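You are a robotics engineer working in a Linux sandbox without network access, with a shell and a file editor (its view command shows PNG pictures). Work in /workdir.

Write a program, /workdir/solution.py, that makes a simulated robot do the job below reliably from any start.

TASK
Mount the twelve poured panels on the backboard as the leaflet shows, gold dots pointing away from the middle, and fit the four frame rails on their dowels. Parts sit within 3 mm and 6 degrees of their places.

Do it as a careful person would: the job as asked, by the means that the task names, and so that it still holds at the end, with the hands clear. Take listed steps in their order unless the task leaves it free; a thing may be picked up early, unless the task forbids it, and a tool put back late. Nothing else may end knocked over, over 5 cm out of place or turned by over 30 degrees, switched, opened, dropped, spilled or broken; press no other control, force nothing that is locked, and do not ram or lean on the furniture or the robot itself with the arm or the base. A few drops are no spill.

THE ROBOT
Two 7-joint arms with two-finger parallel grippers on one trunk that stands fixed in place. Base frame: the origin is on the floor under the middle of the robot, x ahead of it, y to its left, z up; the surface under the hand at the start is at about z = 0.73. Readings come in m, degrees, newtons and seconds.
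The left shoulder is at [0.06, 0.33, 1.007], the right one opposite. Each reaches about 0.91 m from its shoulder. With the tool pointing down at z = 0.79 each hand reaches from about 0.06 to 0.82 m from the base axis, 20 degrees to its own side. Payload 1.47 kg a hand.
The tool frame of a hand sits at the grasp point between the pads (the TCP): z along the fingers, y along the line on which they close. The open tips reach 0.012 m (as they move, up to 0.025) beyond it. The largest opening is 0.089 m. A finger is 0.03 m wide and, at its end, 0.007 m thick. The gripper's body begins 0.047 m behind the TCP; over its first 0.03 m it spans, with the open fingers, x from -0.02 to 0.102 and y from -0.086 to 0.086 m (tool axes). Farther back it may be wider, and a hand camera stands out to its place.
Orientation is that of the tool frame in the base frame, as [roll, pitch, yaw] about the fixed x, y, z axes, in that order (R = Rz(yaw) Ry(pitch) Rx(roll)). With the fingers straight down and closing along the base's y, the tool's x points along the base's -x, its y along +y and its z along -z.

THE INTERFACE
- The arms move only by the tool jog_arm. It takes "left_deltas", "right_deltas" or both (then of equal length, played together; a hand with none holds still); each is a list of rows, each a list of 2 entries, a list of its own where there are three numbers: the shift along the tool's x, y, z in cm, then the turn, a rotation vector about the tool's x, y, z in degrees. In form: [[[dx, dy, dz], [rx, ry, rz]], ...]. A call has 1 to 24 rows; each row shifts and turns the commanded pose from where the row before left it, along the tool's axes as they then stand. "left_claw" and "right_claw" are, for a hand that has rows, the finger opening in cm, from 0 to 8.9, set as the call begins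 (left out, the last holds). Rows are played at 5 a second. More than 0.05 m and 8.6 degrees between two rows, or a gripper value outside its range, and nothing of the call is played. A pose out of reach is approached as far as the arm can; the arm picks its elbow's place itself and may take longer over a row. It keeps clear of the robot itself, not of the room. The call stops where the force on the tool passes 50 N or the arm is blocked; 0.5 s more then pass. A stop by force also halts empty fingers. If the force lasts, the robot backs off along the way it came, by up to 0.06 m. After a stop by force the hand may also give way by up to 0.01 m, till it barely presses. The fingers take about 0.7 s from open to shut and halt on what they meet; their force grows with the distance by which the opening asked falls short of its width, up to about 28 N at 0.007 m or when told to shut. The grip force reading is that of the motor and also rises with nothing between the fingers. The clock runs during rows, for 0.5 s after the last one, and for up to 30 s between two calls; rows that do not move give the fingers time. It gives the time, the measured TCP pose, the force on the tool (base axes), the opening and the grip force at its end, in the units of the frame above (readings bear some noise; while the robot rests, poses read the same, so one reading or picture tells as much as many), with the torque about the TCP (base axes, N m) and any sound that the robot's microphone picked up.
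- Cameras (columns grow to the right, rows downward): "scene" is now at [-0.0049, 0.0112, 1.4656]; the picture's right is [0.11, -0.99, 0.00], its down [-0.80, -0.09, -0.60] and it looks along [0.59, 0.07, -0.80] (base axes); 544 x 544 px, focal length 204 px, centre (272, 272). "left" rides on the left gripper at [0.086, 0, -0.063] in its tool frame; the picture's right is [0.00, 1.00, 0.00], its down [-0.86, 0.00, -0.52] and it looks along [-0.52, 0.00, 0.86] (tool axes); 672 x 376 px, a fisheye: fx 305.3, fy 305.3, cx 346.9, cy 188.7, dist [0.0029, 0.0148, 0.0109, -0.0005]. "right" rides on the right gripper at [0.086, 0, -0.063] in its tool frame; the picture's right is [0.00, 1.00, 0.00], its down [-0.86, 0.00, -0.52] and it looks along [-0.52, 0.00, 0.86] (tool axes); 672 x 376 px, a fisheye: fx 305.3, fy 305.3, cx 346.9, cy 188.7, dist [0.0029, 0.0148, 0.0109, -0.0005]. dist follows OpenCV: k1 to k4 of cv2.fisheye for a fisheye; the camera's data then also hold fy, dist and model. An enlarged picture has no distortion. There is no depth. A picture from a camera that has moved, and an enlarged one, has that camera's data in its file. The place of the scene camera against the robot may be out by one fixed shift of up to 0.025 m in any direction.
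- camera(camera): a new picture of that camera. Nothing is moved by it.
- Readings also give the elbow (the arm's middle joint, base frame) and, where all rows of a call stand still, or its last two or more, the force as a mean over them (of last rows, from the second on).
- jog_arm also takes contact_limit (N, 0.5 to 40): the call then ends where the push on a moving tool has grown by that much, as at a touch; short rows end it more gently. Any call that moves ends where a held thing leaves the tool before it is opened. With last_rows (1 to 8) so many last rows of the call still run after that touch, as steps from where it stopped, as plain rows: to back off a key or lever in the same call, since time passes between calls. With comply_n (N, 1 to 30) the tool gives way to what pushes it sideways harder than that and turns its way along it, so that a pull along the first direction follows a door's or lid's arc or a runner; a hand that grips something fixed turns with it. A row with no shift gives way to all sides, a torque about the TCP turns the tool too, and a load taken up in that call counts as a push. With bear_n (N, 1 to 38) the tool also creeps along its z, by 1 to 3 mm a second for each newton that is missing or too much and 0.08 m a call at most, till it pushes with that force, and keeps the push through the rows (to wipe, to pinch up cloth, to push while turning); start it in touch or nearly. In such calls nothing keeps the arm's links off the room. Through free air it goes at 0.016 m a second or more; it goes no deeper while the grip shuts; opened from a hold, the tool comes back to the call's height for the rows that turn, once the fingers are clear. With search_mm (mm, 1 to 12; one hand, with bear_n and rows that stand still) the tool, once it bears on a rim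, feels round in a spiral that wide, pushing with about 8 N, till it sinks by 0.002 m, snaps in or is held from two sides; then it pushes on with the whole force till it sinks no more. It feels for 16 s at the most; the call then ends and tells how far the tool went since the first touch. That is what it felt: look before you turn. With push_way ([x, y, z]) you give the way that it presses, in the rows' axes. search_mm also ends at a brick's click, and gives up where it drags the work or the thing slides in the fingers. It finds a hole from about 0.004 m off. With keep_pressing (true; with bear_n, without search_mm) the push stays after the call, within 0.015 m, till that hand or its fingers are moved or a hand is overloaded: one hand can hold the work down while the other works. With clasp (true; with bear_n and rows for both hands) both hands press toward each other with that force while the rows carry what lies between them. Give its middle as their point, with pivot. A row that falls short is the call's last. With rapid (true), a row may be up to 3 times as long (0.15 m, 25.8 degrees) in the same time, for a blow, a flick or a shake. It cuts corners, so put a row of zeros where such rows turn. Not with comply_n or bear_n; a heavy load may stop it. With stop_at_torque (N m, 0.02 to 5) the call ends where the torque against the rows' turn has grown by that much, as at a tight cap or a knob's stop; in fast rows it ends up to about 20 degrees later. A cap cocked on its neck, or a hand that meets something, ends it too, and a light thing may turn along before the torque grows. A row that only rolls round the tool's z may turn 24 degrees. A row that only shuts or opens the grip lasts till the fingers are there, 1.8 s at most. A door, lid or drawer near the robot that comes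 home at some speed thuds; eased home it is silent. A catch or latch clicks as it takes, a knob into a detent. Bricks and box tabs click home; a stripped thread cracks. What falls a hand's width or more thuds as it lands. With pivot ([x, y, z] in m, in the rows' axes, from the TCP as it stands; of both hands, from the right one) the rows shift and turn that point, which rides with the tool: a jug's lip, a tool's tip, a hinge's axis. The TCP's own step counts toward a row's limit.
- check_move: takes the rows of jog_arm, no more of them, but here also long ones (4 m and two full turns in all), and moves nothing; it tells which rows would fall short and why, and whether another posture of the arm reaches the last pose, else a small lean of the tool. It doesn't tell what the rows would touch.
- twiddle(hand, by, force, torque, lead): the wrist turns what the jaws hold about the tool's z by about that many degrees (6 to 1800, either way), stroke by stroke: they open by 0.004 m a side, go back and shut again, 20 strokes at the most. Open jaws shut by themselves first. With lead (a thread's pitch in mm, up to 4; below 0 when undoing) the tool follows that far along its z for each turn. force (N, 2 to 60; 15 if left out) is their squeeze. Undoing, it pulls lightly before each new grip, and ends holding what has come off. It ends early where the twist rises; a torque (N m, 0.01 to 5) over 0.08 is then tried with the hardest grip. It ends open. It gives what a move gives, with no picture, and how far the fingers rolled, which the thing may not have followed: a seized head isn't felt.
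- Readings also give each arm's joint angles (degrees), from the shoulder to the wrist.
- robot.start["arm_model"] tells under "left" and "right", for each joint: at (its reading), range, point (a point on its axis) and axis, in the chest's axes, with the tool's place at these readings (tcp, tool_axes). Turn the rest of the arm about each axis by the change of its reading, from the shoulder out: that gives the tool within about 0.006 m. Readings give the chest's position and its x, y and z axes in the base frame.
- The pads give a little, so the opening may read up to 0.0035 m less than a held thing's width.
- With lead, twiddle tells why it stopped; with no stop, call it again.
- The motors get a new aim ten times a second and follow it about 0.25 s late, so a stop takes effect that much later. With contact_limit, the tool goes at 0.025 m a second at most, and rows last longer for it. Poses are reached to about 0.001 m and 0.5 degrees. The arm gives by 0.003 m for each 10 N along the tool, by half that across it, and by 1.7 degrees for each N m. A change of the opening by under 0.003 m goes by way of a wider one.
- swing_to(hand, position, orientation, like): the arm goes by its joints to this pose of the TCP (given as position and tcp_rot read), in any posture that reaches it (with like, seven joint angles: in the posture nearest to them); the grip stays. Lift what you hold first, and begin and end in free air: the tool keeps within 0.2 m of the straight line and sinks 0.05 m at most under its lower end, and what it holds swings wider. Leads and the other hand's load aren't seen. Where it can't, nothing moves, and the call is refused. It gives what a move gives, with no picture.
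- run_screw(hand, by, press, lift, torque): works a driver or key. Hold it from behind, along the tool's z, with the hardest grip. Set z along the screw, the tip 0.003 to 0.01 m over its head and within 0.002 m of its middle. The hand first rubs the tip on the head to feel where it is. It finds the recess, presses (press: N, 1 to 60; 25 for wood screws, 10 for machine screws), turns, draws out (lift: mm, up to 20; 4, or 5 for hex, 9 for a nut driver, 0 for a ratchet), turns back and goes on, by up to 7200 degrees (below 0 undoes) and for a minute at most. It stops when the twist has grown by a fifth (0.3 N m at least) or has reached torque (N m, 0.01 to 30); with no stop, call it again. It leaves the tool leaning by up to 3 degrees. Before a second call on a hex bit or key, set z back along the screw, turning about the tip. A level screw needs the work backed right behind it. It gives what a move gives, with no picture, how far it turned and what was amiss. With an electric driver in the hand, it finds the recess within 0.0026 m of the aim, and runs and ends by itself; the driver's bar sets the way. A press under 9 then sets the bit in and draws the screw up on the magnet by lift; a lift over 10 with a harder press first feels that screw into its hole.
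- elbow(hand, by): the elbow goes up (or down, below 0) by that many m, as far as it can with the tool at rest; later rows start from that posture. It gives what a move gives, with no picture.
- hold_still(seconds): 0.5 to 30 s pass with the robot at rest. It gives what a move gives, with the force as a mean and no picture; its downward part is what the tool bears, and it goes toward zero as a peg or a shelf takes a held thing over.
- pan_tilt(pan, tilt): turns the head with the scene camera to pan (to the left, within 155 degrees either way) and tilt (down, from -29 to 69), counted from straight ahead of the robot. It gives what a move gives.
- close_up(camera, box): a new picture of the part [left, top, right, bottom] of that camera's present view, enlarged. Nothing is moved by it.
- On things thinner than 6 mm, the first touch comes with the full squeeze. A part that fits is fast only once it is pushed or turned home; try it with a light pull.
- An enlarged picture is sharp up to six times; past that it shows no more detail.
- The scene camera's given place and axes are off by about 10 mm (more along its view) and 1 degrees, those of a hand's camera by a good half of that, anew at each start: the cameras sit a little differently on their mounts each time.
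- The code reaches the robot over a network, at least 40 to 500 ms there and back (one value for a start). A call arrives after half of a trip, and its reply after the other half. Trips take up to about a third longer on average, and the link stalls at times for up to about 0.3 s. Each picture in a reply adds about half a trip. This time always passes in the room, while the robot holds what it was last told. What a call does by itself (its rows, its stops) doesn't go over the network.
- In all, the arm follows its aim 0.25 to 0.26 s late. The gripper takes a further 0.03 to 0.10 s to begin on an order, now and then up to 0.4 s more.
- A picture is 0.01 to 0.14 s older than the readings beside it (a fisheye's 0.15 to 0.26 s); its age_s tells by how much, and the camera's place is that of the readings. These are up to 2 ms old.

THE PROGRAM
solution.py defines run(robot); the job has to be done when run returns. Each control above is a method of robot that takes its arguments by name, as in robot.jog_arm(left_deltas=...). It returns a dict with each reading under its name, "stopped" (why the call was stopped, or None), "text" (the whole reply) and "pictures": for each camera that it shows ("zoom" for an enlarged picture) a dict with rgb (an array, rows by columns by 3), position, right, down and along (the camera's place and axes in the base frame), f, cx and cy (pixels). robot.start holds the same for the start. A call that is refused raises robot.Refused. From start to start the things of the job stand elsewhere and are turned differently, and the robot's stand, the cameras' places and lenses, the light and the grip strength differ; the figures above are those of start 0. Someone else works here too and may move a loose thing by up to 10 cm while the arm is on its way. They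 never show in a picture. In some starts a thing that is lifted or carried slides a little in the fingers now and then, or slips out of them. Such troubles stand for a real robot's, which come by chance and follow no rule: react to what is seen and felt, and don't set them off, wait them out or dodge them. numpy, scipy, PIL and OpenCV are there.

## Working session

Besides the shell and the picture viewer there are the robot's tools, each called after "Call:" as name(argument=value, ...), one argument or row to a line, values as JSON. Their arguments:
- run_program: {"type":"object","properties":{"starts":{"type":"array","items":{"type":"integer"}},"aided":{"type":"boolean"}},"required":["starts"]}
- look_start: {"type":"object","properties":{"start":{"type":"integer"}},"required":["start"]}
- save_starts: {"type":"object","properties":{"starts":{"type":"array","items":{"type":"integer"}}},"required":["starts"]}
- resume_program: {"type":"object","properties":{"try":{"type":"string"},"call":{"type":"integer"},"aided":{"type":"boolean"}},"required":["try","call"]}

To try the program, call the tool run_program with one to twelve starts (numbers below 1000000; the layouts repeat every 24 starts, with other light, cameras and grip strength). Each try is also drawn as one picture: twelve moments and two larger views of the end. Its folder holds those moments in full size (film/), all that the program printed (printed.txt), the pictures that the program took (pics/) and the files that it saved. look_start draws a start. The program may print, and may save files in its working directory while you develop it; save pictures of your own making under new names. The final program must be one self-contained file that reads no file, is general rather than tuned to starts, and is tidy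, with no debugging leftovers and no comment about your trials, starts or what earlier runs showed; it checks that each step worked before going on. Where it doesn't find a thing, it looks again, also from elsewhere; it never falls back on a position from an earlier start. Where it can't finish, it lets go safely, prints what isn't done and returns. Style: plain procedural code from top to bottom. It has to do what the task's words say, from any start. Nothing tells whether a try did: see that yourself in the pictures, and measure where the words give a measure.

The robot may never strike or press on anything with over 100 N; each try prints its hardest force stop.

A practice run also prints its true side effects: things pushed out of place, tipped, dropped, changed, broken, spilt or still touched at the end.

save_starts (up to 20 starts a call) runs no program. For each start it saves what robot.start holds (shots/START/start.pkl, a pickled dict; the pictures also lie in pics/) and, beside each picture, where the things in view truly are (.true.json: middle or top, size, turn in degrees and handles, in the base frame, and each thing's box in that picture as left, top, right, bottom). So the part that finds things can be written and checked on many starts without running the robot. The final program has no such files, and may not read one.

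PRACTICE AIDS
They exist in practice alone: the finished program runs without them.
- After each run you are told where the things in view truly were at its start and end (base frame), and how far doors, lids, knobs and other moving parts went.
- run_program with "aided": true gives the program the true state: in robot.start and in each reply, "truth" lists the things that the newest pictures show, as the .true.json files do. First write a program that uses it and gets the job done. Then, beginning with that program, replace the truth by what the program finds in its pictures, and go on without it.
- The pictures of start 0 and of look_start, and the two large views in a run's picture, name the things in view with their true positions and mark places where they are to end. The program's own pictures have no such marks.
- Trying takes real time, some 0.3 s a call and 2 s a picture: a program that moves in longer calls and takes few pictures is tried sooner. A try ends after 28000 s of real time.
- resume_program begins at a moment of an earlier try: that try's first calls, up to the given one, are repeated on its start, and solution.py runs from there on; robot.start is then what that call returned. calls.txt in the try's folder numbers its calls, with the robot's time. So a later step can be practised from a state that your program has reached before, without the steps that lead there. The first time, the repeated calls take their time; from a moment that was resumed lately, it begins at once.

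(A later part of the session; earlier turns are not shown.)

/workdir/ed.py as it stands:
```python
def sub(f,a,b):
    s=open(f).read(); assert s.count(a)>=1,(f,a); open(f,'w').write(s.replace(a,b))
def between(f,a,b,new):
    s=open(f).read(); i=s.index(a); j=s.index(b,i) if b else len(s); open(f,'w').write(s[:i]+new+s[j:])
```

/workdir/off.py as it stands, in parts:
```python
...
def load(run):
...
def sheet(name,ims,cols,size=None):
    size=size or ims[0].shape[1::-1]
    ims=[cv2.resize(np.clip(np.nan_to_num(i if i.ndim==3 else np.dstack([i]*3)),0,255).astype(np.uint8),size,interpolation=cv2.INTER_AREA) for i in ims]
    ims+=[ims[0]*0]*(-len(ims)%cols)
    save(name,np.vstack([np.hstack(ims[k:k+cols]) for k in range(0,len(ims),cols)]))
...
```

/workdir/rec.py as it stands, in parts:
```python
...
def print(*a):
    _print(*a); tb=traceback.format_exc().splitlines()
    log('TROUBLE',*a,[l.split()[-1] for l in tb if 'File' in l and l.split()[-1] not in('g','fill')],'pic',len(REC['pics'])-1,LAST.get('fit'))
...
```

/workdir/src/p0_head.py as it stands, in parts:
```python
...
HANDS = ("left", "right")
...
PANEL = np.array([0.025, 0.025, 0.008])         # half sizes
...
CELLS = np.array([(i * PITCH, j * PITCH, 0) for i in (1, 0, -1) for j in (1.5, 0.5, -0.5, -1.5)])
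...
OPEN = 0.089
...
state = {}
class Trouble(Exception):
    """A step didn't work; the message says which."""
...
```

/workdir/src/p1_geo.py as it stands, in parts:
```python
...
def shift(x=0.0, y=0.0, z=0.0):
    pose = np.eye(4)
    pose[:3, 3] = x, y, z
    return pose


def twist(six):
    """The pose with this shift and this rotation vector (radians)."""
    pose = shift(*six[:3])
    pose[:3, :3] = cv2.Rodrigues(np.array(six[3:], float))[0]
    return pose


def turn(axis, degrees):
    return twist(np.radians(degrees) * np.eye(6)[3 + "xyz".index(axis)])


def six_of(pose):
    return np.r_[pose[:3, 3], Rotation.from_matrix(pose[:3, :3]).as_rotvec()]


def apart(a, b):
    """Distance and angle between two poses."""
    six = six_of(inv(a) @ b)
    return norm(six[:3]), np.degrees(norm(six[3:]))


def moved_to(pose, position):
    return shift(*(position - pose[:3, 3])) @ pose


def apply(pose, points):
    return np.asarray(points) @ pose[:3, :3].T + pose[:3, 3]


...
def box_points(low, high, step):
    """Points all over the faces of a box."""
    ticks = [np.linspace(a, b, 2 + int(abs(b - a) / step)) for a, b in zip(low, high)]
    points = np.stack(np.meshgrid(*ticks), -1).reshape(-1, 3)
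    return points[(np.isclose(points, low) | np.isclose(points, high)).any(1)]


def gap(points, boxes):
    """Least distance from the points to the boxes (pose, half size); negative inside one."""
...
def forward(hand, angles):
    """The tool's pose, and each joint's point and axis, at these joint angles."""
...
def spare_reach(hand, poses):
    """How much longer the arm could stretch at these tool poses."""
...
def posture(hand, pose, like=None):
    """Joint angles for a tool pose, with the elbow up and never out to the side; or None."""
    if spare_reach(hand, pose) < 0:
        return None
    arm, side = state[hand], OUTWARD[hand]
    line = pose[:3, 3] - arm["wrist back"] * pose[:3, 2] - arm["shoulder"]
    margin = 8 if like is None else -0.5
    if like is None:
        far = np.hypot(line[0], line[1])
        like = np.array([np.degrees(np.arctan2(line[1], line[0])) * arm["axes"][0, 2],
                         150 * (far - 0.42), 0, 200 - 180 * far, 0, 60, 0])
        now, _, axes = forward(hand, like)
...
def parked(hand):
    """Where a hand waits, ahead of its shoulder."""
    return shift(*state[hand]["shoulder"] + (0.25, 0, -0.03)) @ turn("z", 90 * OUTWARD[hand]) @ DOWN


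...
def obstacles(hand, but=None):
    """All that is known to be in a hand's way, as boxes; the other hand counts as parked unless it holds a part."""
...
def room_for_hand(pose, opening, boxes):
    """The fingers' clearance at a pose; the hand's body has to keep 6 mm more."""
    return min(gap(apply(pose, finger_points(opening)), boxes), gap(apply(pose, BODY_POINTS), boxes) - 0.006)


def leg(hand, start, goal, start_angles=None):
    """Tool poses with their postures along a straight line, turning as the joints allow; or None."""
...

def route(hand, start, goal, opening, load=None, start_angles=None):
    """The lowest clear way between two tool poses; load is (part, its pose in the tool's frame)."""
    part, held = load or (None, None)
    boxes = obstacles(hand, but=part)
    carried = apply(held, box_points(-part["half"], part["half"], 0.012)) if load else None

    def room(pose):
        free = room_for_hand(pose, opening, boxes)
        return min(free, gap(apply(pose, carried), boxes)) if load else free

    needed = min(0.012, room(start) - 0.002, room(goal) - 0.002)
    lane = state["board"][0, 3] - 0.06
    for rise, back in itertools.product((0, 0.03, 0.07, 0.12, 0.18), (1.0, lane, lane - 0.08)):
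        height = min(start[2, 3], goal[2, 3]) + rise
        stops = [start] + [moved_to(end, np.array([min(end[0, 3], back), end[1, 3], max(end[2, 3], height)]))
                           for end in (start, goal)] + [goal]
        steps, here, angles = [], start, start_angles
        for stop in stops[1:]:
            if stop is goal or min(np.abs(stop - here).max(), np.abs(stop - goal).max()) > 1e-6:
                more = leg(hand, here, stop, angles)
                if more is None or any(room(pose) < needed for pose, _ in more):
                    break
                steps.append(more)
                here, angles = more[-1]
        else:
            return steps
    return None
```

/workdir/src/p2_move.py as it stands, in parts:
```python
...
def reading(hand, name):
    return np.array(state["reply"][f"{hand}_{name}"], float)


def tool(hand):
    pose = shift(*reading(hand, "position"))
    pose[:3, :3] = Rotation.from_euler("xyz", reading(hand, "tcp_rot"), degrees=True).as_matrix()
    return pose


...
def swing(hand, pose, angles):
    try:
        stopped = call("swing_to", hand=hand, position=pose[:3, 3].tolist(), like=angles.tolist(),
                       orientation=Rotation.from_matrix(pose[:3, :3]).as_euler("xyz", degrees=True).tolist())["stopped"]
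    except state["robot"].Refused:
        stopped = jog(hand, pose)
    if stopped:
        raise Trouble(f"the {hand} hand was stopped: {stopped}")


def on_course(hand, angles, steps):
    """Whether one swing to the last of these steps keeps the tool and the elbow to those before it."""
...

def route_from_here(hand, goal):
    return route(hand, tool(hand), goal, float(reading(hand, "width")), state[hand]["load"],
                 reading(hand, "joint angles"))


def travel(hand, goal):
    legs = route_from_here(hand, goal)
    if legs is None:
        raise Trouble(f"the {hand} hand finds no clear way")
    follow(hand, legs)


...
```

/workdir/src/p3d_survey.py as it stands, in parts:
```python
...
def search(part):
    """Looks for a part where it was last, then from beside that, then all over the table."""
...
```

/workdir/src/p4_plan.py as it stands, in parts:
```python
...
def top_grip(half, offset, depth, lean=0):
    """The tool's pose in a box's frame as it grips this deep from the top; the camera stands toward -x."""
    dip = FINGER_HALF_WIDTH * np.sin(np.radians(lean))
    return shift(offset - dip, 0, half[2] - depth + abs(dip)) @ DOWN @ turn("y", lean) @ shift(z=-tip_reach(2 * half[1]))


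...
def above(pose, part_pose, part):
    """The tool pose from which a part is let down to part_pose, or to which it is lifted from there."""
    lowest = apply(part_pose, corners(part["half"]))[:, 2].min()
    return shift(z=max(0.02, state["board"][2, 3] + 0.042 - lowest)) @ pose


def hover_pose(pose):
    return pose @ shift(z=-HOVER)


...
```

```bash
cd /workdir && for s in 54 60; do echo == $s; cut -c1-200 runs/014_start$s/log.txt | awk '/DONE panel 4 of row 3/{f=1} f' | head -24; done; echo; cut -c1-200 runs/014_start54/log.txt | awk '/DONE the left rail/{f=1} f' | head -60
```

```text
== 54
  1103 DONE panel 4 of row 3 ['[-0.2, 0.6, 0.9, -0.1, 0.2, -0.1]']
  1123   measure 104 [1.7, -0.2, 1.9, 0.1, 0.1, 0.1] [0.4, 0.4, 0.9, 0.9, 0.9, 0.9]
  1123 PLAN rail [510.2, 166.3, 755.6, -0.1, -0.0, 90.0] left cost 12.7 lean -20 off [128.4, -0.0, 32.6] roll 0 open 0.032 mount slant 8 1s
  1129   see 105 [-0.5, -0.1, -0.7, 0.0, -0.3, 0.1] [1.0, 0.8]
  1142   load 106 [-2.8, -0.0, 2.5, -0.0, -0.4, -0.2] [0.9, 0.9] 0.0182
  1147   load 107 [0.2, 0.0, -0.3, 0.0, 0.0, -0.0] [0.9, 0.9] 0.0182
  1152   load 108 [0.2, -0.0, -0.3, 0.0, 0.1, 0.0] [0.9, 0.9] 0.0182
  1166      jog_arm {'bear_n': 12, 'comply_n': 3} None F [2.4, -2.0, 11.0] z 0.7984 
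  1166   short [-1.2, -1.7, -0.1, 0.1, -0.1, 0.0]
  1166   short [-1.2, -1.7, -0.1, 0.1, -0.1, 0.0]
  1173   see 109 [0.4, -1.3, -1.1, 1.1, 0.3, 0.4] [0.8, 0.6]
  1195   measure 111 [-1.0, -0.6, 0.9, 0.1, -0.3, -0.1] [0.4, 0.6, 1.0, 0.9, 0.9, 0.9]
  1195 PLAN rail [510.0, -166.0, 754.7, -0.0, -0.2, 90.0] NONE 560s
  1195 ROOM rail [804.2, -1.0, 763.9, -5.5, -5.2, 90.3] right cost 10.7 lean 30 off [-130.0, 0.0, 33.2] roll 8 open 0.036 rest [-154.9, 266.5, 4.0, -0.0, -0.0, 90.0]
  1231   see 112 [0.3, -0.4, -0.2, 0.8, -1.1, 0.0] [0.7, 0.4]
  1244   measure 114 [-0.4, 0.1, 0.1, 0.1, -0.0, 0.0] [0.3, 0.8, 0.9, 0.9, 0.9, 0.9]
  1244 PLAN rail [509.9, -166.4, 754.9, 0.0, -0.1, 90.1] NONE 466s
  1244 ROOM rail [804.7, -0.7, 763.7, -4.0, -5.4, 90.4] left cost 7.4 lean -20 off [128.4, -0.0, 32.6] roll 8 open 0.036 rest [-154.9, 266.5, 4.0, 0.0, -0.0, -90.0]
  1289   see 115 [-0.3, -0.3, -0.4, -0.2, 1.1, -0.3] [0.8, 0.5]
  1310   measure 117 [0.3, -0.1, 0.0, -0.0, 0.0, -0.0] [0.3, 0.6, 0.9, 0.9, 0.9, 0.9]
  1310 PLAN rail [510.0, -166.1, 754.9, -0.0, -0.1, 90.0] NONE 467s
  1310 ROOM rail [805.0, -1.0, 763.3, -5.0, -4.8, 90.1] right cost 10.7 lean 30 off [-130.0, 0.0, 33.2] roll 8 open 0.036 rest [-154.9, 205.0, 4.0, -0.0, -0.0, 90.0]
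  1347   see 118 [0.4, 0.2, -0.4, 1.0, -1.1, 0.2] [0.7, 0.2]
  1359   measure 120 [-0.7, -0.1, 0.8, -0.0, -0.0, 0.0] [0.3, 0.4, 0.9, 0.9, 0.9, 0.9]
== 60
   916 DONE panel 4 of row 3 ['[-0.0, 2.1, 0.8, -3.3, 0.2, 0.3]']
   935   measure 92 [1.5, -0.4, 2.0, 0.2, 0.5, 0.1] [0.3, 0.2, 0.9, 0.9, 0.9, 0.9]
   935 PLAN rail [509.9, 266.4, 755.4, 0.1, 0.1, 90.0] left cost 11.6 lean -10 off [-126.7, 0.0, 31.2] roll 0 open 0.032 mount slant 8 2s
   942   see 93 [-0.4, -0.3, -1.6, -0.1, 0.2, -0.1] [1.0, 0.9]
   953   load 94 [0.2, 0.3, 1.3, 0.0, -0.1, 0.2] [0.8, 0.8] 0.0179
   961   load 95 [0.5, 0.1, -1.1, 0.0, 0.6, -0.1] [0.9, 0.9] 0.0179
   965   load 96 [0.0, -0.0, -0.0, 0.0, -0.0, -0.0] [0.9, 0.9] 0.0179
   975      jog_arm {'bear_n': 12, 'comply_n': 3} None F [-0.8, 1.6, 9.5] z 0.7964 
   975   short [1.2, 1.6, 0.7, -0.3, -0.1, -0.1]
   975   short [1.2, 1.6, 0.7, -0.3, -0.1, -0.1]
   982   see 97 [-0.8, 2.0, -1.8, -1.4, -0.0, 0.4] [1.0, 0.6]
  1003   measure 99 [-0.5, -0.4, 1.4, -0.1, -0.4, -0.2] [0.4, 0.3, 0.9, 0.6, 0.9, 0.6]
  1003 PLAN rail [483.2, -188.2, 754.3, -0.0, -0.2, 81.7] NONE 606s
  1003 ROOM rail [804.9, 99.7, 763.9, 4.8, -5.0, -89.6] left cost 6.3 lean -20 off [-128.4, 0.0, 32.6] roll 0 open 0.032 rest [-154.9, 82.0, 4.0, 0.0, 0.0, -90.0]
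  1046   see 100 [-0.1, -0.3, -0.3, -0.4, 0.1, 0.1] [0.9, 0.7]
  1066   measure 102 [-0.7, 0.1, 0.5, 0.0, 0.1, -0.0] [0.4, 0.3, 0.9, 0.9, 0.9, 0.9]
  1066 PLAN rail [483.0, -188.9, 754.8, -0.1, -0.1, 81.7] NONE 551s
  1066 ROOM rail [804.6, 99.7, 763.5, 4.6, -4.6, -89.6] left cost 8.1 lean -20 off [-128.4, 0.0, 32.6] roll 8 open 0.028 rest [-212.0, 225.5, 4.0, 0.0, 0.0, -90.0]
  1108 TROUBLE the far rail: it isn't where it was ['advance', 'come_to', 'see_again'] pic 103 [0.8, 0.5]
  1113 survey 1 pic 105 missing []
  1113 DONE the far rail ['[1.1, 0.3, -0.4, 0.4, -0.4, 0.4]']
  1130   measure 106 [0.5, 0.1, 0.2, -0.1, -0.0, 0.1] [0.7, 0.3, 1.0, 0.6, 1.0, 0.7]
  1130 PLAN rail [680.4, 300.1, 754.7, -0.1, -0.1, -0.0] left cost 1.8 lean -0 off [25.0, -0.0, 29.0] roll 0 open 0.032 mount slant 0 0s
  1136   see 107 [-0.9, -0.4, -0.6, 0.2, -0.3, -0.0] [1.0, 0.9]

  1493 DONE the left rail ['[0.6, 0.3, -1.2, 0.0, -0.5, 0.1]']
  1517   measure 131 [-0.4, 2.1, 6.5, 6.9, -4.1, 0.3] [0.5, 0.5, 0.9, 0.8, 0.9, 0.8]
  1517 PLAN rail [849.4, 318.4, 750.6, 8.1, 4.5, 119.5] left cost 7.6 lean 40 off [31.4, 0.0, 32.8] roll 8 open 0.036 mount slant 0 0s
  1525   see 132 [-0.1, -0.4, -0.4, 0.3, 0.2, -0.1] [0.8, 0.8]
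  1540   load 133 [-0.3, 0.1, 0.2, -0.1, -0.4, 0.1] [0.8, 0.7] 0.0182
  1552   load 134 [5.0, -0.1, 2.5, 0.0, -1.2, -0.1] [0.7, 0.7] 0.0182
  1558   load 135 [11.1, 0.1, 10.2, 0.0, 2.3, -0.0] [0.7, 0.0, 0.7, 0.7, 0.7, 0.0] 0.0182
  1564      jog_arm {'bear_n': 12, 'comply_n': 3} None F [-2.6, 3.4, 12.0] z 0.808 
  1564   short [-1.5, 1.3, 10.7, 0.2, 0.1, 0.2]
  1564   short [-1.5, 1.3, 10.7, 0.2, 0.1, 0.2]
  1566   load 136 [-3.7, -0.1, -4.6, 0.1, -1.6, -0.1] [0.7, 0.7, 0.6, 0.0, 0.7, 0.1] 0.0182
  1567   load 137 [-8.2, 0.1, -6.2, 0.1, -0.2, -0.1] [0.7, 0.7, 0.6, 0.3, 0.7, 0.7] 0.0182
  1572   load 138 [10.9, -0.0, 8.6, -0.0, 2.2, -0.0] [0.7, 0.0, 0.7, 0.7, 0.7, 0.0] 0.0182
  1581      jog_arm {'bear_n': 12, 'comply_n': 3} None F [-1.8, 2.2, 10.5] z 0.8079 
  1581   short [-1.4, 0.9, 11.3, 0.1, 0.4, 0.3]
  1598      jog_arm {'bear_n': 12, 'search_mm': 5} None F [2.3, -0.2, 6.4] z 0.8077 
  1598   short [2.5, 5.9, 11.0, 0.3, 0.3, 0.2]
  1600   load 139 [-1.7, 0.0, -3.3, -0.0, -2.3, 0.0] [0.7, 0.7, 0.7, 0.7, 0.8, 0.7] 0.0182
  1601   load 140 [-0.6, -0.0, -0.3, -0.0, 0.2, 0.0] [0.7, 0.4, 0.6, 0.2, 0.7, 0.4] 0.0182
  1606   load 141 [1.8, 0.0, 2.4, -0.0, 1.1, 0.0] [0.7, 0.3, 0.5, 0.7, 0.6, 0.3] 0.0182
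  1613      jog_arm {'bear_n': 12, 'comply_n': 3} None F [-2.0, 2.6, 11.1] z 0.8073 
  1613   short [-1.3, 0.3, 11.0, 0.6, 0.3, 0.3]
  1630      jog_arm {'bear_n': 12, 'search_mm': 5} None F [-0.1, -2.4, 8.1] z 0.807 
  1630   short [3.7, -1.9, 11.0, 1.0, 0.6, -0.1]
  1632   load 142 [-1.0, 0.0, 2.0, -0.0, -2.9, 0.1] [0.6, 0.7, 0.5, 0.7, 0.7, 0.0] 0.0182
  1633 TROUBLE the right rail: it doesn't go on its pegs ['advance', 'seat'] pic 142 None
  1642   load 143 [-5.0, 0.0, -4.0, -0.0, -2.3, 0.0] [0.9, 0.0, 0.9, 0.0, 1.0, 0.0] 0.0182
  1649   short [-0.6, -0.5, -1.6, -0.1, 0.6, 0.1]
  1674   measure 145 [9.5, 0.3, 1.5, -0.1, -0.6, 0.0] [0.7, 0.3, 0.9, 0.1, 0.9, 0.9]
  1674 PLAN rail [597.6, -280.7, 754.6, -0.1, -0.1, 90.2] right cost 1.8 lean -0 off [25.0, -0.0, 29.0] roll 0 open 0.032 mount slant 0 0s
  1680   see 146 [0.3, -0.1, -0.5, 0.1, -0.0, -0.0] [1.0, 0.9]
  1693   load 147 [-0.3, 0.4, 0.7, 0.0, -0.2, 0.1] [0.9, 0.9] 0.0177
  1696   load 148 [-0.1, 0.1, 0.3, 0.0, 0.2, -0.1] [0.7, 0.9] 0.0177
  1701   load 149 [0.1, -0.1, -0.4, -0.0, -0.1, 0.0] [0.7, 0.9] 0.0177
  1712      jog_arm {'bear_n': 12, 'comply_n': 3} None F [-0.6, 0.9, 10.4] z 0.7928 
  1712   short [-0.6, -0.3, -1.5, 0.1, 0.4, 0.2]
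  1712   short [-0.6, -0.3, -1.5, 0.1, 0.4, 0.2]
  1719   see 150 [0.1, 0.1, 0.0, 0.0, -0.2, 0.2] [0.7, 0.9]
  1719 DONE the right rail ['[0.5, 0.3, -1.5, 0.3, -0.3, -179.7]']
  1731   measure 152 [0.7, 0.1, -0.8, -0.0, 0.1, 0.1] [0.3, 0.7, 0.9, 0.9, 0.9, 0.9]
  1731 PLAN rail [510.0, -166.1, 754.9, -0.1, -0.1, 90.1] right cost 2.5 lean -0 off [-75.0, 0.0, 29.0] roll 0 open 0.032 mount slant 0 1s
  1738   see 153 [1.2, 0.0, -0.6, -0.5, 0.1, -0.1] [0.9, 0.9]
  1751   load 154 [0.4, 0.2, -0.4, -0.0, -0.7, 0.1] [0.9, 0.9] 0.0182
  1757   load 155 [-0.3, 0.1, 0.0, -0.0, 0.6, 0.0] [0.8, 0.8] 0.0182
  1762   load 156 [0.0, 0.0, -0.1, 0.0, -0.4, -0.0] [0.9, 0.9] 0.0182
  1774      jog_arm {'bear_n': 12, 'comply_n': 3} None F [-1.7, -0.8, 12.1] z 0.7923 
  1774   short [-0.2, 0.4, -1.6, 0.4, 0.4, 0.0]
  1774   short [-0.2, 0.4, -1.6, 0.4, 0.4, 0.0]
  1782   see 157 [0.1, 0.4, 0.2, -0.4, -0.1, 0.1] [0.8, 0.7]
  1782 DONE the near rail ['[0.1, -0.7, -1.4, 0.4, -0.0, -179.8]']
  1788 END real 4106 pics 158
```

```bash
cd /workdir && export OMP_NUM_THREADS=1 OPENBLAS_NUM_THREADS=1 && cat > t.py <<'E'
exec(open('off.py').read())
R=load('014_start54')
sheet('a',[R['pics'][k]['rgb'] for k in (132,133,134,135,136,137,138,141,143)],3,(520,400))
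print([R['pics'][k]['rgb'].shape for k in (132,133,134)])
E
python t.py
```

```text
[(672, 672, 3), (672, 672, 3), (672, 672, 3)]
```

View /workdir/v/a.png

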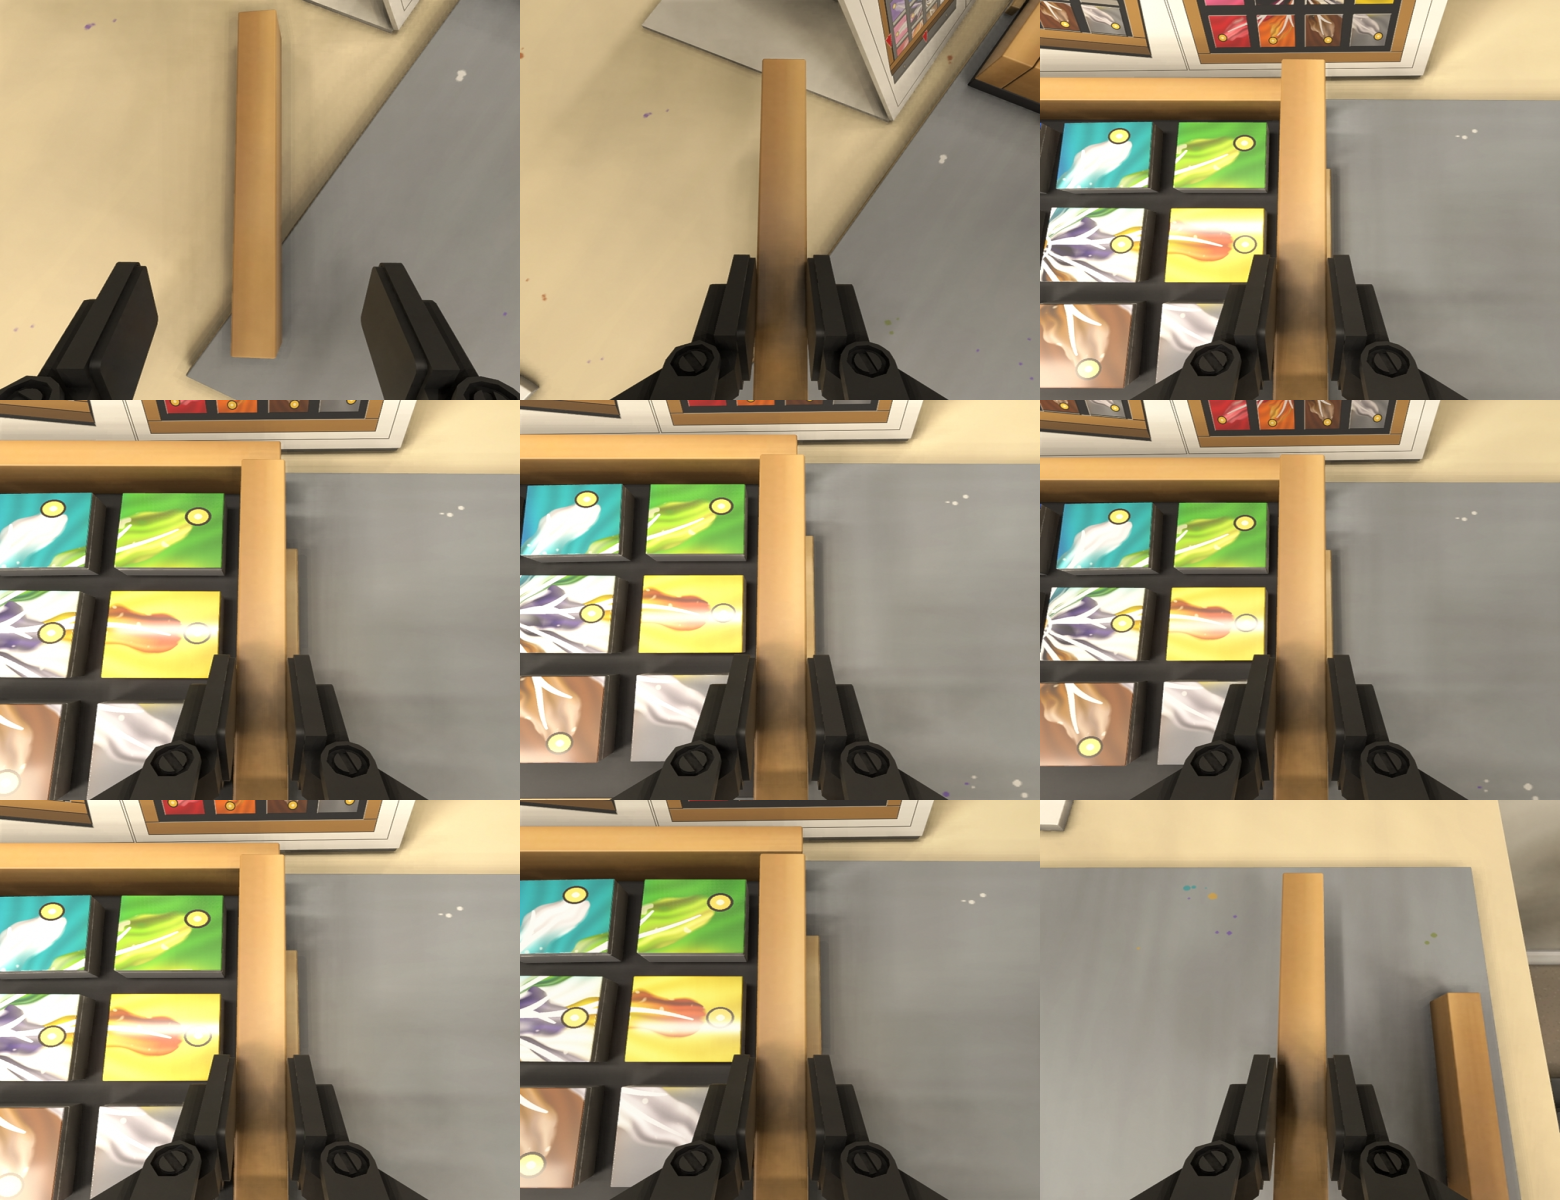

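```bash
cd /workdir && export OMP_NUM_THREADS=1 OPENBLAS_NUM_THREADS=1 && cat > t.py <<'E'
exec(open('off.py').read())
R=load('014_start65')
print(state['right']['range'])
p=R['pics'][56]; hand='right'
T=p['base']; print(six_of(T), spare_reach(hand,T)); a=posture(hand,T); print(a, posture(hand,parked(hand)))
boxes=obstacles(hand)
print(room_for_hand(T,OPEN,boxes))
for k in (55,54,53): print(k,posture(hand,R['pics'][k]['base']))
print(route(hand,T,parked(hand),OPEN) is not None)
st=leg(hand,T,parked(hand))
print(st and [(round(room_for_hand(q,OPEN,boxes),3)) for q,_ in st])
first=a; last=posture(hand,parked(hand))
for share in np.arange(1,10)/10:
    like=first+share*(last-first); pose=moved_to(forward(hand,like)[0],T[:3,3]+share*(parked(hand)-T)[:3,3]); print(share,spare_reach(hand,pose).round(3),posture(hand,pose,like))
E
python t.py
```

```text
[[-175.  175.]
 [-116.  118.]
 [-175.  175.]
 [  -3.  181.]
 [-175.  175.]
 [ -95.  178.]
 [-175.  175.]]
[ 0.6072  0.1965  0.8269  3.0245 -0.012   0.8302] 0.0393253318275546
[ 49.0963  55.3567  -0.4309  64.6343 -33.417   44.1582  70.4472] [  0.0076 -46.5032   0.001  153.0065  -0.0002  73.4994 -90.0196]
0.010887039002392384
55 [ 46.8423  65.4459  -0.383   51.3618 -29.6471  46.1038  64.2073]
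54 [ 46.8311  65.3035  -0.375   46.2665 -24.5276  52.1756  59.2965]
53 [  6.2483   7.2285  -0.263  137.934  -50.2178  31.5009 101.4518]
False
[np.float64(-0.004), np.float64(0.007), np.float64(0.028), 0.044, 0.044, 0.044, 0.044, 0.044, 0.044, 0.044, 0.044, 0.044, 0.044, 0.044, 0.044, 0.044]
0.1 0.082 [ 48.2934  43.0969  -0.6893  81.9385 -33.8987  43.3757  62.9627]
0.2 0.124 [ 46.9346  32.6148  -0.5853  95.414  -32.6469  43.7795  53.0025]
0.3 0.165 [ 44.8167  22.7591  -0.1459 106.9711 -30.173   44.6494  41.1635]
0.4 0.205 [ 42.3734  13.0189  -0.0093 117.3088 -26.4944  45.7919  27.4738]
0.5 0.244 [ 39.3005   3.0955   0.035  126.6461 -22.1011  47.4726  12.1539]
0.6 0.28 [ 35.1743  -7.1908   0.1883 134.9795 -17.2939  50.043   -4.7307]
0.7 0.313 [ 21.1485 -18.0986   8.516  142.2531  -9.2026  53.4013 -25.7491]
0.8 0.34 [ 10.2719 -29.3024  11.628  147.9051  -1.1553  58.8084 -48.9208]
0.9 0.358 [  4.9552 -39.0291   7.0927 151.5774   1.3041  65.944  -69.9159]
```

```bash
cd /workdir && export OMP_NUM_THREADS=1 OPENBLAS_NUM_THREADS=1 && cat > t.py <<'E'
exec(open('off.py').read())
R=load('014_start65')
hand='right'; part=state['parts'][2]
for p in state['parts'][3:]: p['pose']=None
goal=state['board']@shift(*CELLS[2])@shift(z=PANEL[2])
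for spin in (0,90,180,270):
  for off in (0,-0.007,0.007):
    g=turn('z',spin)@top_grip(PANEL,off,0.013,20)
    if abs(g[1,3]+0.0096)>0.0005: continue
    for d in (np.eye(4),twist([-0.0002,0,0.0004,0,0.002,0])):
        held=d@inv(g); pose=goal@inv(held)
        stops=(pose, above(pose, goal, part), pose @ shift(z=-0.015), pose @ shift(z=-0.03), hover_pose(pose))
        print(spin,off,[round(room_for_hand(s,0.055,obstacles(hand,part)),4) for s in stops],[spare_reach(hand,s).round(4) for s in stops]); print([posture(hand,stops[k]) for k in (0,1,4)])
E
python t.py; grep -h " load " runs/014_*/log.txt | python -c "
import sys,re
for l in sys.stdin:
    v=eval(re.search(r'\[.*?\]',l).group())
    if max(map(abs,v[:3]))>2.5 or abs(v[4])>2.5: print(l.strip())
"
```

```text
270 0.007 [np.float64(0.0038), 0.044, np.float64(0.0179), np.float64(0.032), 0.044] [np.float64(0.0012), np.float64(0.0002), np.float64(0.0034), np.float64(0.0052), np.float64(0.008)]
[array([ 25.9764,  71.0588,   0.2535,  39.5145,  20.1105,  61.8808, -72.3395]), array([ 25.7822,  68.0497,   0.3528,  38.263 ,  19.3274,  65.9298, -70.853 ]), array([ 24.1983,  61.8457,   0.3447,  46.2832,  19.8139,  64.726 , -73.0651])]
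270 0.007 [np.float64(0.0042), 0.044, np.float64(0.0183), np.float64(0.0324), 0.044] [np.float64(0.001), np.float64(-0.0), np.float64(0.0031), np.float64(0.0049), np.float64(0.0077)]
[array([ 26.002 ,  71.1371,   0.2501,  39.2724,  19.9574,  62.0622, -72.1947]), None, array([ 24.2352,  61.9321,   0.3405,  46.023 ,  19.6651,  64.9123, -72.9157])]
425   load 43 [-0.1, 0.0, 5.1, -0.0, 0.6, -0.0] [0.8, 0.9] 0.0501
488   load 48 [2.6, -0.1, 5.6, 0.0, -5.7, -0.0] [0.5, 0.7] 0.0501
537   load 52 [-0.2, 0.1, 9.6, -0.0, -1.8, 0.0] [0.7, 1.0] 0.0498
773   load 72 [-0.7, 0.2, 0.2, 0.0, -2.6, -0.0] [0.7, 0.8] 0.05
1142   load 106 [-2.8, -0.0, 2.5, -0.0, -0.4, -0.2] [0.9, 0.9] 0.0182
1552   load 134 [5.0, -0.1, 2.5, 0.0, -1.2, -0.1] [0.7, 0.7] 0.0182
1558   load 135 [11.1, 0.1, 10.2, 0.0, 2.3, -0.0] [0.7, 0.0, 0.7, 0.7, 0.7, 0.0] 0.0182
1566   load 136 [-3.7, -0.1, -4.6, 0.1, -1.6, -0.1] [0.7, 0.7, 0.6, 0.0, 0.7, 0.1] 0.0182
1567   load 137 [-8.2, 0.1, -6.2, 0.1, -0.2, -0.1] [0.7, 0.7, 0.6, 0.3, 0.7, 0.7] 0.0182
1572   load 138 [10.9, -0.0, 8.6, -0.0, 2.2, -0.0] [0.7, 0.0, 0.7, 0.7, 0.7, 0.0] 0.0182
1600   load 139 [-1.7, 0.0, -3.3, -0.0, -2.3, 0.0] [0.7, 0.7, 0.7, 0.7, 0.8, 0.7] 0.0182
1632   load 142 [-1.0, 0.0, 2.0, -0.0, -2.9, 0.1] [0.6, 0.7, 0.5, 0.7, 0.7, 0.0] 0.0182
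1642   load 143 [-5.0, 0.0, -4.0, -0.0, -2.3, 0.0] [0.9, 0.0, 0.9, 0.0, 1.0, 0.0] 0.0182
461   load 45 [0.4, -0.0, 3.6, -0.0, -5.0, 0.0] [0.6, 0.8] 0.0504
502   load 48 [-1.5, 0.3, 3.0, -0.0, -2.9, 0.1] [0.8, 0.4] 0.0511
510   load 49 [-1.7, 0.2, 0.2, -0.0, 3.1, 0.0] [0.7, 0.4] 0.0511
621   load 62 [-2.6, -0.0, 1.8, -0.0, 2.6, 0.0] [0.7, 0.7] 0.0501
928   load 91 [-0.8, -0.2, 3.6, -0.0, 0.3, 0.1] [0.9, 0.9] 0.0178
982   load 98 [-0.3, 0.1, 3.4, 0.0, 0.8, -0.2] [0.9, 0.9] 0.018
990   load 99 [1.0, -0.2, -2.9, -0.0, -1.0, 0.1] [0.8, 0.8] 0.018
315   load 30 [1.3, -0.2, 1.1, -0.0, -5.2, 0.0] [0.6, 0.8] 0.0503
581   load 53 [-1.7, -0.1, 1.1, 0.0, 3.1, -0.0] [0.6, 0.9] 0.0497
588   load 54 [1.7, -0.1, 0.3, 0.0, -2.7, -0.0] [0.8, 0.8] 0.0497
330   load 33 [-0.1, 0.1, 4.7, 0.0, 1.0, -0.0] [0.8, 1.0] 0.0497
910   load 90 [3.2, -0.0, 2.5, 0.0, -4.8, -0.0] [0.8, 0.7] 0.018
1220   load 123 [-0.9, -0.2, 3.3, -0.0, 1.1, -0.1] [0.9, 0.9] 0.0178
1243   load 107 [-2.0, -0.3, 3.0, -0.0, -0.6, -0.1] [0.8, 0.9] 0.0178
```

```bash
cd /workdir && cp -r src src_v2 && cat ed.py && cat > t.py <<'E'
from ed import *
g='src/p1_geo.py'
sub(g,'''    if spare_reach(hand, pose) < 0:
        return None''','''    if spare_reach(hand, pose) < -0.003:
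        return None''')
between(g,'def route(hand','ZZZZ','') if False else None
s=open(g).read()
s=s[:s.index('def route(hand')]+'''def ways_round(start, goal, detours):
    """Pairs of stops between two tool poses: first up and over, then anywhere round about."""
    lane = state["board"][0, 3] - 0.06
    for rise, back in itertools.product((0, 0.03, 0.07, 0.12, 0.18), (1.0, lane, lane - 0.08)):
        height = min(start[2, 3], goal[2, 3]) + rise
        yield [moved_to(end, np.array([min(end[0, 3], back), end[1, 3], max(end[2, 3], height)]))
               for end in (start, goal)]
    random = np.random.default_rng(0)
    for size in np.linspace(0.05, 0.25, detours):
        yield [shift(*size * random.uniform((-1, -1, 0), (0.5, 1, 0.6))) @ end @ turn("z", size * random.uniform(-200, 200))
               for end in (start, goal)]


def route(hand, start, goal, opening, load=None, start_angles=None, detours=0):
    """The lowest clear way between two tool poses; load is (part, its pose in the tool's frame)."""
    part, held = load or (None, None)
    boxes = obstacles(hand, but=part)
    carried = apply(held, box_points(-part["half"], part["half"], 0.012)) if load else None

    def room(pose):
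        free = room_for_hand(pose, opening, boxes)
        return min(free, gap(apply(pose, carried), boxes)) if load else free

    needed = min(0.012, room(start) - 0.002, room(goal) - 0.002)
    for stops in ways_round(start, goal, detours):
        steps, here, angles = [], start, start_angles
        for stop in stops + [goal]:
            if stop is goal or min(np.abs(stop - here).max(), np.abs(stop - goal).max()) > 1e-6:
                more = room(stop) >= needed and leg(hand, here, stop, angles)
                if not more or any(room(pose) < needed for pose, _ in more):
                    break
                steps.append(more)
                here, angles = more[-1]
        else:
            return steps
    return None
'''
open(g,'w').write(s)
m='src/p2_move.py'
sub(m,'''def route_from_here(hand, goal):
    return route(hand, tool(hand), goal, float(reading(hand, "width")), state[hand]["load"],
                 reading(hand, "joint angles"))''','''def route_from_here(hand, goal, detours=0):
    return route(hand, tool(hand), goal, float(reading(hand, "width")), state[hand]["load"],
                 reading(hand, "joint angles"), detours)''')
sub(m,'''    legs = route_from_here(hand, goal)
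    if legs is None:''','''    legs = route_from_here(hand, goal, 400)
    if legs is None:''')
sub(m,'''        raise Trouble(f"the {hand} hand was stopped: {stopped}")
''','''        raise Trouble(f"the {hand} hand was stopped: {stopped}")
    if apart(tool(hand), pose)[0] > 0.01:
        raise Trouble(f"the {hand} hand fell short")
''')
E
python t.py; cat > t2.py <<'E'
exec(open('off.py').read())
rng=np.random.default_rng(1)
for run in ('014_start65','014_start70','014_start54','014_start63'):
    R=load(run); state['parts']=[]
    bad=0;n=0;worse=0
    for hand in HANDS:
        P=[p['base'] for p in R['pics'] if p['camera']==hand and p['base'][2,3]>0.81 and posture(hand,p['base']) is not None]
        pairs=[(p,parked(hand)) for p in P]+[(P[rng.integers(len(P))],P[rng.integers(len(P))]) for _ in range(40)]
        for a,b in pairs:
            n+=1
            if route(hand,a,b,OPEN) is None:
                bad+=1; t=time.time(); r=route(hand,a,b,OPEN,detours=400)
                print(hand,r is not None,round(time.time()-t,1),a[:3,3],b[:3,3])
    print(run,n,bad)
E
export OMP_NUM_THREADS=1 OPENBLAS_NUM_THREADS=1; time python t2.py
```

```text
def sub(f,a,b):
    s=open(f).read(); assert s.count(a)>=1,(f,a); open(f,'w').write(s.replace(a,b))
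def between(f,a,b,new):
    s=open(f).read(); i=s.index(a); j=s.index(b,i) if b else len(s); open(f,'w').write(s[:i]+new+s[j:])
right True 0.2 [0.4741 0.1885 0.823 ] [ 0.3098 -0.3297  0.977 ]
right True 0.3 [0.6072 0.1965 0.8269] [ 0.3098 -0.3297  0.977 ]
right True 0.1 [0.6072 0.1965 0.8269] [0.4745 0.1887 0.8361]
014_start65 225 3
014_start70 193 0
014_start54 225 0
014_start63 175 0
real	0m25.180s
user	0m22.626s
sys	0m2.515s
```

```bash
cd /workdir && cat reg.py plantest.py; tail -30 reg1.txt | cut -c1-200; ls runs
```

```text
exec(open('off.py').read())
BO=pickle.load(open('boards.pkl','rb'))
def one(run):
    R=load(run); P=R['pics']; out=[]
    m=recal(R); b=np.array(BO[R['n']%24]).ravel()
    out.append(f"{run} cal {m:.2f} board {((state['board'][:2,3]-b[:2])*1000).round(1)} z {state['board'][2,3]*1000-751:.1f}")
    state['parts']=[dict(name=n,half=PANEL,face=f,pose=None) for n,f in zip(NAMES,R['faces'])]+[dict(name=n,half=h,pose=None) for n,h in [('long',LONG_RAIL),('short',SHORT_RAIL)]*2]
    S=[p for p in P if p['tag']=='survey']
    views=[(p,state['board']@shift(x,y,-0.002),np.array([0.13,0.17])) for p,(y,x) in zip(S,TILES)]
    find_panels(views,state['parts'][:12])
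    for h in (LONG_RAIL,SHORT_RAIL): find_rails(S,[p for p in state['parts'] if p['half'] is h])
    E=[];H=[];Q=[]
    for part in state['parts'][:12]:
        t=[t for t in R['truth'] if t['name'].startswith(part['name'])][0]
        if part['pose'] is None: out.append('  MISSING '+part['name']); continue
        E.append(perr(part['pose'],t)[:4])
        for p in P:
            if p['tag']==part['name']:
                pose,f,e=fit_panel(p,part,part['pose']); er=perr(pose,t); H.append(np.r_[er[:4],er[4]-er[5]]); Q.append((f,e))
    out.append(f"  survey max {np.abs(E).max(0)} hover max {np.abs(H).max(0).round(1)} rms {np.sqrt(np.mean(np.square(H),0)).round(1)} minq {np.min(Q,0).round(2)}")
    for part in state['parts'][12:]:
        if part['pose'] is None: out.append('  MISSING '+part['name']); continue
        c=part['pose'][:3,3]
        V=[p for p in P if p['tag']==part['name']]
        V=min([V[k:k+2] for k in range(0,len(V),2)],key=lambda v:sum(norm(project(p,c)-(p['cx'],p['cy'])) for p in v))
        pose,s,e=max(fit_lying_rail(V,part['half'],part['pose']),fit_rail(V,part['half'],part['pose'],LOOSE/10,0.006),key=lambda f:f[1]+0.3*f[2])
        pose=fit_rail(V,part['half'],pose,LOOSE/10,0.002)[0]
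        out.append('  '+rerr(part['pose'],R)+' | '+rerr(pose,R)+f' {s:.2f} {e:.2f}')
    return '\n'.join(out)
if __name__=='__main__':
    import multiprocessing as mp
    with mp.Pool(2) as pool: print('\n'.join(pool.map(one,RUNS)))
exec(open('off.py').read())
boards=pickle.load(open('boards.pkl','rb'))
def describe(part,plan):
    g=turn('x',side_of(part['pose']))@inv(plan['held']); lean=np.degrees(np.arcsin(g[2,0]))
    roll=apart(plan['take'],part['pose']@inv(plan['held']))[1]
    return f"{plan['hand'][0]}{plan['cost']:.1f}"+(f" l{lean:.0f}" if abs(lean)>1 else '')+(f" r{roll:.0f}" if roll>1 else '')+(f" s{tilt_of(plan['goal']):.0f}" if tilt_of(plan['goal'])>1 and plan['then']=='mount' else '')+('' if is_panel(part) else f" o{g[0,3]*1000:.0f} h{g[2,3]*1000:.0f}")+('' if plan['then']=='mount' else ' '+plan['then'])
def setup(s):
    st=pickle.load(open(f'shots/{s}/start.pkl','rb'))
    state.clear(); state.update(reply=dict(st),felt=[]); learn_arms(st); learn_cameras(st)
    B=shift(*boards[s],0.751); fake_world(things_of(s),B); return B
def one(s):
    B=setup(s); out=[]; t0=time.time()
    P=state['parts']; jobs=[(P[k],B@shift(*CELLS[k])@shift(z=0.008)) for k in range(12)]
    L=sorted([p for p in P if p['name']=='long'],key=lambda p:-p['pose'][1,3]); Sh=sorted([p for p in P if p['name']=='short'],key=lambda p:-p['pose'][1,3])
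    jobs+=[(L[0],B@shift(0.108,0,0.014)@turn('z',90)),(Sh[0],B@shift(0,0.14,0.014)),(Sh[1],B@shift(0,-0.14,0.014)),(L[1],B@shift(-0.108,0,0.014)@turn('z',90))]
    for part,place in jobs:
        d=[]
        for k in range(3):
            plan=plan_part(part,seats(part,place))
            if not plan: d.append('NONE!!!'); break
            d.append(describe(part,plan)); part['pose']=plan['goal']
            if plan['then']!='rest': break
        if len(d)>1 or not plan or plan['cost']>(2.5 if is_panel(part) else 3.5) or plan['then']!='mount': out.append(part['name']+':'+' > '.join(d))
        part['pose']=place
    return f"{s} {np.round(boards[s],2)} {time.time()-t0:.0f}s "+'; '.join(out)
if __name__=='__main__':
    import multiprocessing as mp
    with mp.Pool(2) as pool:
        for r in pool.imap(one,list(map(int,sys.argv[1:]))): print(r,flush=True)
  survey max [1.5 1.3 8.7 1. ] hover max [0.4 0.9 1.5 0.8 1.4] rms [0.3 0.5 0.9 0.4 0.8] minq [0.8 0.7]
  long  al  0.1 ac  0.6 z -0.4 yaw  0.1 tilt   0/  0 | long  al -1.0 ac  0.1 z  0.8 yaw  0.0 tilt   0/  0 0.91 0.89
  short al -0.0 ac  0.2 z  0.9 yaw -0.2 tilt   0/  0 | short al  0.3 ac -0.2 z  0.8 yaw -0.0 tilt   1/  0 0.93 0.88
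  long  al -0.4 ac -0.2 z -0.1 yaw -0.0 tilt   0/  0 | long  al  0.0 ac  0.1 z  0.5 yaw  0.0 tilt   0/  0 0.97 0.89
  short al -2.1 ac -3.6 z -6.2 yaw -0.1 tilt   1/  8 | short al -0.2 ac  0.4 z  0.4 yaw  0.5 tilt   7/  8 0.97 0.86
011_start39 cal 0.11 board [ 0.  -0.2] z 0.4
  survey max [0.9 1.  5.2 0.5] hover max [ 4.2  6.3  7.4 19.5 14.6] rms [1.4 1.9 2.2 5.6 4.3] minq [-0.19  0.13]
  long  al -0.3 ac  0.5 z -0.8 yaw -0.1 tilt   0/  0 | long  al -0.3 ac  0.1 z -0.7 yaw -0.0 tilt   0/  0 0.96 0.89
  short al  0.4 ac  0.4 z -0.1 yaw  0.4 tilt   0/  0 | short al  0.1 ac  0.0 z -0.5 yaw  0.2 tilt   0/  0 0.99 0.89
  long  al -0.2 ac  0.6 z  0.4 yaw  0.0 tilt   1/  0 | long  al -1.0 ac  0.1 z  0.1 yaw  0.3 tilt   0/  0 0.88 0.83
  short al -0.3 ac -0.2 z -0.2 yaw  0.0 tilt   0/  0 | short al  0.1 ac -0.2 z -0.4 yaw -0.0 tilt   0/  0 0.99 0.89
011_start31 cal 0.07 board [ 0.  -0.1] z 0.8
  survey max [ 2.5  1.2 12.8  1. ] hover max [1.2 1.1 1.5 0.9 4.8] rms [0.7 0.6 1.1 0.5 1.5] minq [0.85 0.83]
  long  al  0.5 ac  0.9 z  0.5 yaw -0.1 tilt   0/  0 | long  al  0.1 ac  0.4 z  0.2 yaw -0.3 tilt   0/  0 0.93 0.88
  short al  0.3 ac  0.0 z  0.1 yaw  0.2 tilt   0/  0 | short al -0.1 ac  0.3 z -0.1 yaw  0.2 tilt   0/  0 0.95 0.87
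  long  al  0.0 ac  0.2 z -0.4 yaw -0.2 tilt   0/  0 | long  al -0.5 ac  0.1 z -0.2 yaw -0.2 tilt   0/  0 0.93 0.89
  short al  0.7 ac -0.3 z  0.0 yaw  0.4 tilt   1/  0 | short al  0.0 ac -0.0 z  0.2 yaw  0.4 tilt   0/  0 0.96 0.89
011_start28 cal 0.07 board [ 0.2 -0.2] z 0.6
  survey max [2.9 1.7 7.3 0.7] hover max [1.5 0.8 1.6 0.7 3.8] rms [0.6 0.4 1.  0.4 1.3] minq [0.76 0.64]
  long  al  0.3 ac  0.4 z -0.3 yaw  0.7 tilt   1/  0 | long  al  0.9 ac  0.0 z  0.6 yaw  0.5 tilt   0/  0 0.92 0.89
  short al  0.4 ac -0.0 z -0.5 yaw -0.2 tilt   0/  0 | short al  0.2 ac -0.1 z  0.3 yaw -0.1 tilt   0/  0 0.98 0.89
  long  al  0.6 ac  1.5 z -4.1 yaw  0.3 tilt   1/  0 | long  al  0.4 ac  0.1 z  0.1 yaw -0.1 tilt   0/  0 0.95 0.89
  short al  0.3 ac  0.1 z  0.3 yaw -0.1 tilt   1/  0 | short al  0.4 ac -0.2 z  0.5 yaw -0.1 tilt   0/  0 0.93 0.89
011_start33 cal 0.11 board [ 0.1 -0.2] z 0.1
  MISSING yellow
  survey max [4.7 1.9 8.2 1.2] hover max [0.8 0.6 0.8 1.  0.9] rms [0.4 0.3 0.4 0.5 0.5] minq [0.69 0.78]
  long  al -0.6 ac  0.3 z -1.1 yaw -0.1 tilt   0/  0 | long  al -1.2 ac -0.1 z  0.2 yaw -0.1 tilt   0/  0 0.92 0.89
  short al  0.4 ac  1.1 z -5.9 yaw -0.1 tilt   3/  0 | short al -0.5 ac  0.4 z  0.3 yaw  0.3 tilt   0/  0 0.98 0.82
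  long  al  0.2 ac  0.4 z -0.9 yaw -0.0 tilt   0/  0 | long  al -0.3 ac  0.3 z -0.2 yaw -0.1 tilt   0/  0 0.94 0.63
  short al  0.1 ac -0.1 z -0.2 yaw -0.1 tilt   1/  0 | short al -0.7 ac -0.3 z  0.1 yaw -0.1 tilt   0/  0 0.95 0.89
002_start1
004_start0
005_start0
006_start0
007_start32
008_start32
009_start30
009_start41
009_start44
009_start46
011_start28
011_start30
011_start31
011_start33
011_start39
011_start41
012_start24
012_start27
013_start49
013_start52
013_start53
013_start54
013_start57
013_start60
013_start63
013_start65
013_start68
013_start70
014_start52
014_start54
014_start57
014_start60
014_start63
014_start65
014_start68
014_start70
```

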